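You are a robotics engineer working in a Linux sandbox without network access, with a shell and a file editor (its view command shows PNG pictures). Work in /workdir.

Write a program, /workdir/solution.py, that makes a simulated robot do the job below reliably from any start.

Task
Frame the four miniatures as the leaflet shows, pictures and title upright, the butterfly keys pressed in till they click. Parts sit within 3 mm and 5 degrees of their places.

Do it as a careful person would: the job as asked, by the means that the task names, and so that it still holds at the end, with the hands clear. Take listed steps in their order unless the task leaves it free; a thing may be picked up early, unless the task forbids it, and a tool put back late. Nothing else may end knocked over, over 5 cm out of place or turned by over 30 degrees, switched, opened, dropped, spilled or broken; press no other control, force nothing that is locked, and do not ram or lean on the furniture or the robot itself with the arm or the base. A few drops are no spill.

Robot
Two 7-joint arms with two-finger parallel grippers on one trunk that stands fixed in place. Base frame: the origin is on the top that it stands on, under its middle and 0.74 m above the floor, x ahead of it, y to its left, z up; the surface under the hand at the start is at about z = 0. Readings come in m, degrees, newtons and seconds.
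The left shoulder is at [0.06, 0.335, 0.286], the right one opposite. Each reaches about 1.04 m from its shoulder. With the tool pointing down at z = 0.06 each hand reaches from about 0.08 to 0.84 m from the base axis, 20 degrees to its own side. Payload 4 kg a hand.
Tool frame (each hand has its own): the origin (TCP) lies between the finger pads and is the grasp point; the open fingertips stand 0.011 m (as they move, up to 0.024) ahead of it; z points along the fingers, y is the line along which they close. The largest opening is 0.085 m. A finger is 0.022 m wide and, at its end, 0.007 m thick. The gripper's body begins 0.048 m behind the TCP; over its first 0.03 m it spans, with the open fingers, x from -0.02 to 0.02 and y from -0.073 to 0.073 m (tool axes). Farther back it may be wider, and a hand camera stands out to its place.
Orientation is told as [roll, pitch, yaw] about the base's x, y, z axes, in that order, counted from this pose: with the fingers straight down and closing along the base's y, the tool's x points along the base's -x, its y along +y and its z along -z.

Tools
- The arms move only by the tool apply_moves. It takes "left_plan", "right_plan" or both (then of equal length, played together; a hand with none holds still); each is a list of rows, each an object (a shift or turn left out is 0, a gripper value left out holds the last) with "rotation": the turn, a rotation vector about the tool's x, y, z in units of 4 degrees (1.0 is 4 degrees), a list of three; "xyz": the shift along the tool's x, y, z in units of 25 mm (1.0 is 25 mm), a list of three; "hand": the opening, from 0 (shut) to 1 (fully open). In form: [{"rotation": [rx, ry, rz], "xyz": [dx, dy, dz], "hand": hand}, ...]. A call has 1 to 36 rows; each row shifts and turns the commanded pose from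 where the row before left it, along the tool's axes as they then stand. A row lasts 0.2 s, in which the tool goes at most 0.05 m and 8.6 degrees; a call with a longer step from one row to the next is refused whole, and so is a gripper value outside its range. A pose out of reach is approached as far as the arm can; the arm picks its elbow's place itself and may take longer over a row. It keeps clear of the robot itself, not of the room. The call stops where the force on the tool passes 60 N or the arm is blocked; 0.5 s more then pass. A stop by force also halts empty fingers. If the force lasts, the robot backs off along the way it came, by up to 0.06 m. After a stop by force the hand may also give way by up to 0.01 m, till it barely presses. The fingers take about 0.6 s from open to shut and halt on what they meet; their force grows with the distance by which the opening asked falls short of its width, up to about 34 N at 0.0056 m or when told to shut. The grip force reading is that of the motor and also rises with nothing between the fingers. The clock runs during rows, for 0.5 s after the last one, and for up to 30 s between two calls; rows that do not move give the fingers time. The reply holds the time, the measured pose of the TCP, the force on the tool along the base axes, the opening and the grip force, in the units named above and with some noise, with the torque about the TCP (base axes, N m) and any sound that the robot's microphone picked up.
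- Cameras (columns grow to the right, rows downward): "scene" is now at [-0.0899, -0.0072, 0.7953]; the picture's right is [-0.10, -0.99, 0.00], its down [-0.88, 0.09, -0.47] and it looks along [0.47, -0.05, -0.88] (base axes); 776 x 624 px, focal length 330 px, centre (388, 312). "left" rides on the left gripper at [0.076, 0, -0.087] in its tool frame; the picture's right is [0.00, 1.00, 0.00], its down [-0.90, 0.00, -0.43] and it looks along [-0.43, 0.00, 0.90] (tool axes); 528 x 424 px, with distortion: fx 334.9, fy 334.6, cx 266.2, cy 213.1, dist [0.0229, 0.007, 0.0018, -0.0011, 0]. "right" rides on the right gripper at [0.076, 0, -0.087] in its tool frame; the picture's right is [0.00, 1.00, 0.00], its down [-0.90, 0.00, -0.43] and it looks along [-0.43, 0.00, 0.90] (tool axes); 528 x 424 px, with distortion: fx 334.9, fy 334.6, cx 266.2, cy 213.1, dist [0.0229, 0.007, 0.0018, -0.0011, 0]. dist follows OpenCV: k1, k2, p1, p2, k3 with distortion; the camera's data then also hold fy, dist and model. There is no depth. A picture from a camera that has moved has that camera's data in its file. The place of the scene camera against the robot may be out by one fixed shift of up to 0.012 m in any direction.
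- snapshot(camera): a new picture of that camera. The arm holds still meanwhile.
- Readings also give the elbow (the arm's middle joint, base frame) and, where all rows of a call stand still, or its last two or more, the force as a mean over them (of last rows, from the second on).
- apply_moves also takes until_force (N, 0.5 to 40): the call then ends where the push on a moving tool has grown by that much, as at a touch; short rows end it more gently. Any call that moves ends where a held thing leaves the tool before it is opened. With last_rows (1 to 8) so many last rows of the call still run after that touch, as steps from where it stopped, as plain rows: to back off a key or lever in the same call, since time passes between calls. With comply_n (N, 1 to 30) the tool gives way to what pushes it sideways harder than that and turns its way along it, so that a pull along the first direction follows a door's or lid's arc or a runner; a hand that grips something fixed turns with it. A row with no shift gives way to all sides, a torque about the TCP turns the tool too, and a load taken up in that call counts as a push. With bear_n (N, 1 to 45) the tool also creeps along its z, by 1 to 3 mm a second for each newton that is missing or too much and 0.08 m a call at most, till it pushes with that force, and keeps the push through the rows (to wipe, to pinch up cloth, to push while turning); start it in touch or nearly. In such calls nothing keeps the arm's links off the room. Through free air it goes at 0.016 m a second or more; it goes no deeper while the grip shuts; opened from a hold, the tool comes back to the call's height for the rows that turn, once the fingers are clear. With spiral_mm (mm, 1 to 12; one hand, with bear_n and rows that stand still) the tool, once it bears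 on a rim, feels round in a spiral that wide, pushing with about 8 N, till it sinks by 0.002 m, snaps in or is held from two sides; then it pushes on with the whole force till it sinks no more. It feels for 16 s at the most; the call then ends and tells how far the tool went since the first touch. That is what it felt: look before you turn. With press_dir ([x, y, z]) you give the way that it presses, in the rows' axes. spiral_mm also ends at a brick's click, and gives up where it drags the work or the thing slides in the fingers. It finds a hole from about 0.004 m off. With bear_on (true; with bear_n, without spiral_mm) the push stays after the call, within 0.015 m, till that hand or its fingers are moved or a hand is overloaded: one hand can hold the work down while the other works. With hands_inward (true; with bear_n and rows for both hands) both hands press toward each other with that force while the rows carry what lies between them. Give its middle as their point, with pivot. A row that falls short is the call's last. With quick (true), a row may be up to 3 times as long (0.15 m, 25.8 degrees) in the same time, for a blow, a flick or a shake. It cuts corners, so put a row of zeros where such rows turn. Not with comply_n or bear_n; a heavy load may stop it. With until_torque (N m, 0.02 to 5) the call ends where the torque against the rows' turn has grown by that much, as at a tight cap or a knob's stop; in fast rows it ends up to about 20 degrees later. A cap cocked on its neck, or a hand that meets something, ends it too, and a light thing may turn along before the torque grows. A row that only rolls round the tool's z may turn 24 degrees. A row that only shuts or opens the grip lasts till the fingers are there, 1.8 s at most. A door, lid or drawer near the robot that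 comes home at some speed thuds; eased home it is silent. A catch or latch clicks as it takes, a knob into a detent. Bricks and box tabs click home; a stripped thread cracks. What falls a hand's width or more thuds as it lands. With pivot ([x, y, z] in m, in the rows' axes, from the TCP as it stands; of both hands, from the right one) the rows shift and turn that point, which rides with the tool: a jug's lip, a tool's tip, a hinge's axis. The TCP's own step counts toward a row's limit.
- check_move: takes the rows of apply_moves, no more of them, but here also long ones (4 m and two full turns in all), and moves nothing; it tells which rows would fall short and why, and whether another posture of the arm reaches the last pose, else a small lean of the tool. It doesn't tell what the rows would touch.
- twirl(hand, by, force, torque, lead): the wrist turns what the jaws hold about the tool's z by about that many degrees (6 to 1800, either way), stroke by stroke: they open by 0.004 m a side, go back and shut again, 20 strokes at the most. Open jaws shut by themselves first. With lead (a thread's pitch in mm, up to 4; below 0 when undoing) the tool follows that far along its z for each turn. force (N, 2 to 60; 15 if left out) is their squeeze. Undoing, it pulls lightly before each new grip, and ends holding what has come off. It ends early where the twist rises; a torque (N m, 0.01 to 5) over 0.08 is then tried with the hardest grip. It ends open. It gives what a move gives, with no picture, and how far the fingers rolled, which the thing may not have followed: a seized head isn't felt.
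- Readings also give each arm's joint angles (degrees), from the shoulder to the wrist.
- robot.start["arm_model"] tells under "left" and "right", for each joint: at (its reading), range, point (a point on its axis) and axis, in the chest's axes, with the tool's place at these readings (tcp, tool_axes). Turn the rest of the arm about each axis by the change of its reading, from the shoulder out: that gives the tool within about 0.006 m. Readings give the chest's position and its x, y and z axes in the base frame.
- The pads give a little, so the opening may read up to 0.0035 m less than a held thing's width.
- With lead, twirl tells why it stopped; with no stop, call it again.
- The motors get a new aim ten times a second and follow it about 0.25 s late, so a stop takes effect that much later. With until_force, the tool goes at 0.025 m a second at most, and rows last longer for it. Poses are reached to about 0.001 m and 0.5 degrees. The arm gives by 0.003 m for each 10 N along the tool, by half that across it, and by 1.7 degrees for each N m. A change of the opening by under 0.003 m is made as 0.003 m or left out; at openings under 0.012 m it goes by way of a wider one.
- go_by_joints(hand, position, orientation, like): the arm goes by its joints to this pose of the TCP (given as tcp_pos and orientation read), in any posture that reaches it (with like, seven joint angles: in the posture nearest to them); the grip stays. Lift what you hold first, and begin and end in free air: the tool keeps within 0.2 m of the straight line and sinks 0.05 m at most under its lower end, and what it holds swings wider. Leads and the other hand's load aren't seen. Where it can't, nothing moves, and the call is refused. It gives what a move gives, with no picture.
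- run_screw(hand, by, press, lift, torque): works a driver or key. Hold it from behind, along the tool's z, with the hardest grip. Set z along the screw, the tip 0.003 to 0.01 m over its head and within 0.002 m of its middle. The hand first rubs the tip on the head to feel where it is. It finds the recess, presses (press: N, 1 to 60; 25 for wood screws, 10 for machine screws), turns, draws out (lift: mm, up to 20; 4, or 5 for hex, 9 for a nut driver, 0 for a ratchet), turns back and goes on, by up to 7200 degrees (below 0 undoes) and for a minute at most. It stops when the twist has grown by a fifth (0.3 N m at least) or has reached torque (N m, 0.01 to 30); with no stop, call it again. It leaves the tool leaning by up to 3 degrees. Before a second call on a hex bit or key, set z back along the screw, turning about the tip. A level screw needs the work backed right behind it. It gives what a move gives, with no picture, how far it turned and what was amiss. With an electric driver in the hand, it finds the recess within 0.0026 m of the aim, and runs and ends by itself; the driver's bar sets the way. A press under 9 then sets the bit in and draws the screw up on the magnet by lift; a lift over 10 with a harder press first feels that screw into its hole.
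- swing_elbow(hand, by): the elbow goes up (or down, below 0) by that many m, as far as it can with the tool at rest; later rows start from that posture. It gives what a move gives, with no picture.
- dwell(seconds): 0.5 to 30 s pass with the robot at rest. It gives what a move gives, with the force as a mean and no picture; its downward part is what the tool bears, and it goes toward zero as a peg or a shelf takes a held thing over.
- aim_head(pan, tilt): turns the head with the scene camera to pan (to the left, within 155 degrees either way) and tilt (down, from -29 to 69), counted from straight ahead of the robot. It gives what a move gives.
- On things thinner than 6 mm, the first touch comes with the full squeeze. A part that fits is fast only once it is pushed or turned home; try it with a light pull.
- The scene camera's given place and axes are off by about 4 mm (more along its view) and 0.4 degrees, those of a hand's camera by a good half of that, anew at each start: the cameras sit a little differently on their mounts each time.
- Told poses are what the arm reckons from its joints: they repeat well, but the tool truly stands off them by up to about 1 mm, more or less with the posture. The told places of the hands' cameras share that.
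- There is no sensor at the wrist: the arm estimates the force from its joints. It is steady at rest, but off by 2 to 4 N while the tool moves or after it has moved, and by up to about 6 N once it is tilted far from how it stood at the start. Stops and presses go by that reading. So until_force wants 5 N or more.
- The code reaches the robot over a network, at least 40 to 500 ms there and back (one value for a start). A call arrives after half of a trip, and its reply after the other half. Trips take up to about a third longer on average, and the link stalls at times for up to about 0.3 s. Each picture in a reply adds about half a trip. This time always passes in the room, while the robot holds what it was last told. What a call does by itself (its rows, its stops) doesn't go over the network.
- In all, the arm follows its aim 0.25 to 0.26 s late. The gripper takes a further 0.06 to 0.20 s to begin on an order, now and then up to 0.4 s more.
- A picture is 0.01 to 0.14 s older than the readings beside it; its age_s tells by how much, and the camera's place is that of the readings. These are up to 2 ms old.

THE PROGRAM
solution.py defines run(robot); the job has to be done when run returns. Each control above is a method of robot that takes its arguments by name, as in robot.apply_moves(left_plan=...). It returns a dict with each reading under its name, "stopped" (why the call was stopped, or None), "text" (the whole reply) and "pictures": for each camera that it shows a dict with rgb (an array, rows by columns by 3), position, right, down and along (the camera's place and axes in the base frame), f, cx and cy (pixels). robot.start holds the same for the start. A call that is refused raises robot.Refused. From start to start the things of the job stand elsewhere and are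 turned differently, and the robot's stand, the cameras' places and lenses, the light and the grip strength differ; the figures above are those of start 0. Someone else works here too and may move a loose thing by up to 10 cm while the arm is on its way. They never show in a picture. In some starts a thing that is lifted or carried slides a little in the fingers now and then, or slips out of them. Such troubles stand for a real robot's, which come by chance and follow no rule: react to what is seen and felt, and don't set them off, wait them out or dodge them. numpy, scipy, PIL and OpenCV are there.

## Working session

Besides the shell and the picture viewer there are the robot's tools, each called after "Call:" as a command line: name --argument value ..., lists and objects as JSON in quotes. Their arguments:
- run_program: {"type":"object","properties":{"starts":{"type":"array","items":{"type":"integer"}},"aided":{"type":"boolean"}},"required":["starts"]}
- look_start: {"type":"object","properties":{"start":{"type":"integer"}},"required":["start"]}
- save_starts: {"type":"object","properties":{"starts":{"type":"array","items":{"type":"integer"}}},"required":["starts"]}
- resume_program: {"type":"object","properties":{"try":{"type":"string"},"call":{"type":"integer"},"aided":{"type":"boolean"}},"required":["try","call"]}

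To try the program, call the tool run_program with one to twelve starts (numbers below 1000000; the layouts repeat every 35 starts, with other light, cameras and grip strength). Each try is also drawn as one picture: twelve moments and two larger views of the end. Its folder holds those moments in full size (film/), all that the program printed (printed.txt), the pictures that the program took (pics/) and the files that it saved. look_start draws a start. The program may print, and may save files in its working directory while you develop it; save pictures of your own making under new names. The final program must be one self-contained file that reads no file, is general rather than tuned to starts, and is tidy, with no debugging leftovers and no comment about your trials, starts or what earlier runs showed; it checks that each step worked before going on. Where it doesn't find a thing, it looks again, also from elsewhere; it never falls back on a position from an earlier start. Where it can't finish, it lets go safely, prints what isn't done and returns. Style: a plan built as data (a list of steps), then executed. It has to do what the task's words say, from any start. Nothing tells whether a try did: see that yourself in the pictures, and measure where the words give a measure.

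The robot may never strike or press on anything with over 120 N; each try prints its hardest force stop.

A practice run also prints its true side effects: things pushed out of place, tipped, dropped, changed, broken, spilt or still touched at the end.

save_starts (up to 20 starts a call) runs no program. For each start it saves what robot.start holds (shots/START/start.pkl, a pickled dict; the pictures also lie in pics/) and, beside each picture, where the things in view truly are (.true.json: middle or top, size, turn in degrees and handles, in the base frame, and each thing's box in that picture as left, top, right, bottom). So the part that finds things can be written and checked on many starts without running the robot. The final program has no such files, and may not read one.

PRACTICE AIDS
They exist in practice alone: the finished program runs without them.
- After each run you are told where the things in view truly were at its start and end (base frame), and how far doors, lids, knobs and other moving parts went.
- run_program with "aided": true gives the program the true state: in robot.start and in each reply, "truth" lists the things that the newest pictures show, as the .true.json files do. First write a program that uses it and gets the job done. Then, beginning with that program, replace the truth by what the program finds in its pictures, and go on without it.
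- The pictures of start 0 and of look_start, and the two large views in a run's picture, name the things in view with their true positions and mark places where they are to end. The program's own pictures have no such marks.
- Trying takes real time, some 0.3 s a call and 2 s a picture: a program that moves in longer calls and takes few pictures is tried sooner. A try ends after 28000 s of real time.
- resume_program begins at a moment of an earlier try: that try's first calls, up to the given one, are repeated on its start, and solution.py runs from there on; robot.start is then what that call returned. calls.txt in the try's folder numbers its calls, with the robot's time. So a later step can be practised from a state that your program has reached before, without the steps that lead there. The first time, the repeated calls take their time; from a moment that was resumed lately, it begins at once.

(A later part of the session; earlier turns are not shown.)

View /tmp/m.png

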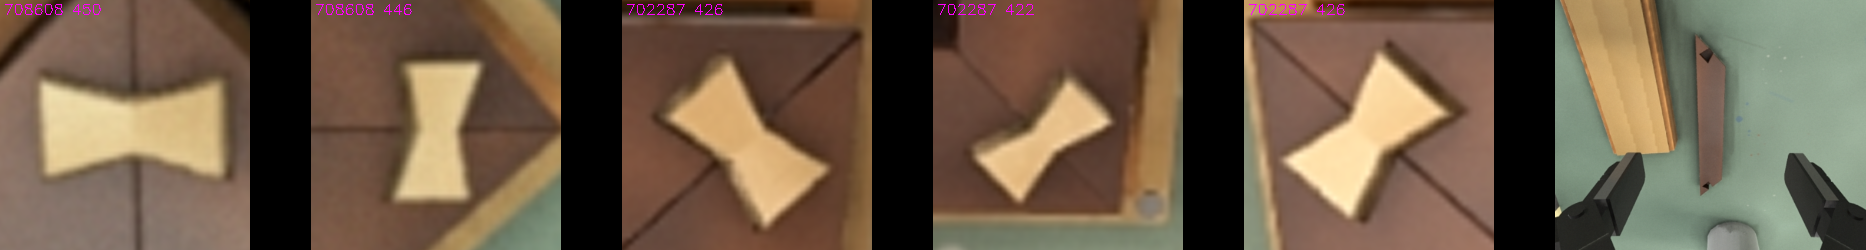

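```bash
cd /workdir && cmp solution.py runs/039_start708608/solution.py && echo "identical to the tested file"; sed -n 1,28p solution.py; grep -n -i "open(\|truth\|pickle\|imwrite\|trial\|start [0-9]\|debug\|todo" solution.py; grep -n "print(" solution.py; grep -c "slipped" runs/039_*/printed.txt | tr '\n' ' '
```

```text
identical to the tested file
"""Frames the four miniatures: pictures, mouldings, butterfly keys and title plate.

The steps are listed in PLAN, at the end.  Each one checks its result and is tried again after trouble.

Lengths are in mm and angles in degrees; a pose is a 4 x 4 matrix in the robot's base frame.
A part's own frame has its origin under its middle, x along its length and y towards the top
of its picture or title.  The board's frame has its origin on the middle of the frame back and
y towards the leaflet; the bench's frame lies straight under it.
"""
import contextlib
import functools
import itertools
import math
from dataclasses import dataclass, replace

import cv2
import numpy as np
from scipy.optimize import least_squares, linear_sum_assignment
from scipy.sparse.csgraph import dijkstra
from scipy.spatial.transform import Rotation


# ---------------------------------------------------------------- poses

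def pose(x=0.0, y=0.0, z=0.0, roll=0.0, pitch=0.0, yaw=0.0):
    sr, sp, sy = (math.sin(math.radians(a)) for a in (roll, pitch, yaw))
    cr, cp, cy = (math.cos(math.radians(a)) for a in (roll, pitch, yaw))
    return np.array([[cy * cp, cy * sp * sr - sy * cr, cy * sp * cr + sy * sr, x],
1826:                print(f'{step.title}: {trouble}')
1880:        print('Not done: ' + '; '.join(step.title for step in left) if left else 'The miniatures are framed.')
runs/039_start181540/printed.txt:0 runs/039_start225338/printed.txt:0 runs/039_start232886/printed.txt:0 runs/039_start367062/printed.txt:0 runs/039_start467793/printed.txt:1 runs/039_start565775/printed.txt:0 runs/039_start604444/printed.txt:0 runs/039_start702287/printed.txt:3 runs/039_start708608/printed.txt:3 runs/039_start858259/printed.txt:0 runs/039_start863005/printed.txt:0 runs/039_start952890/printed.txt:0 
```

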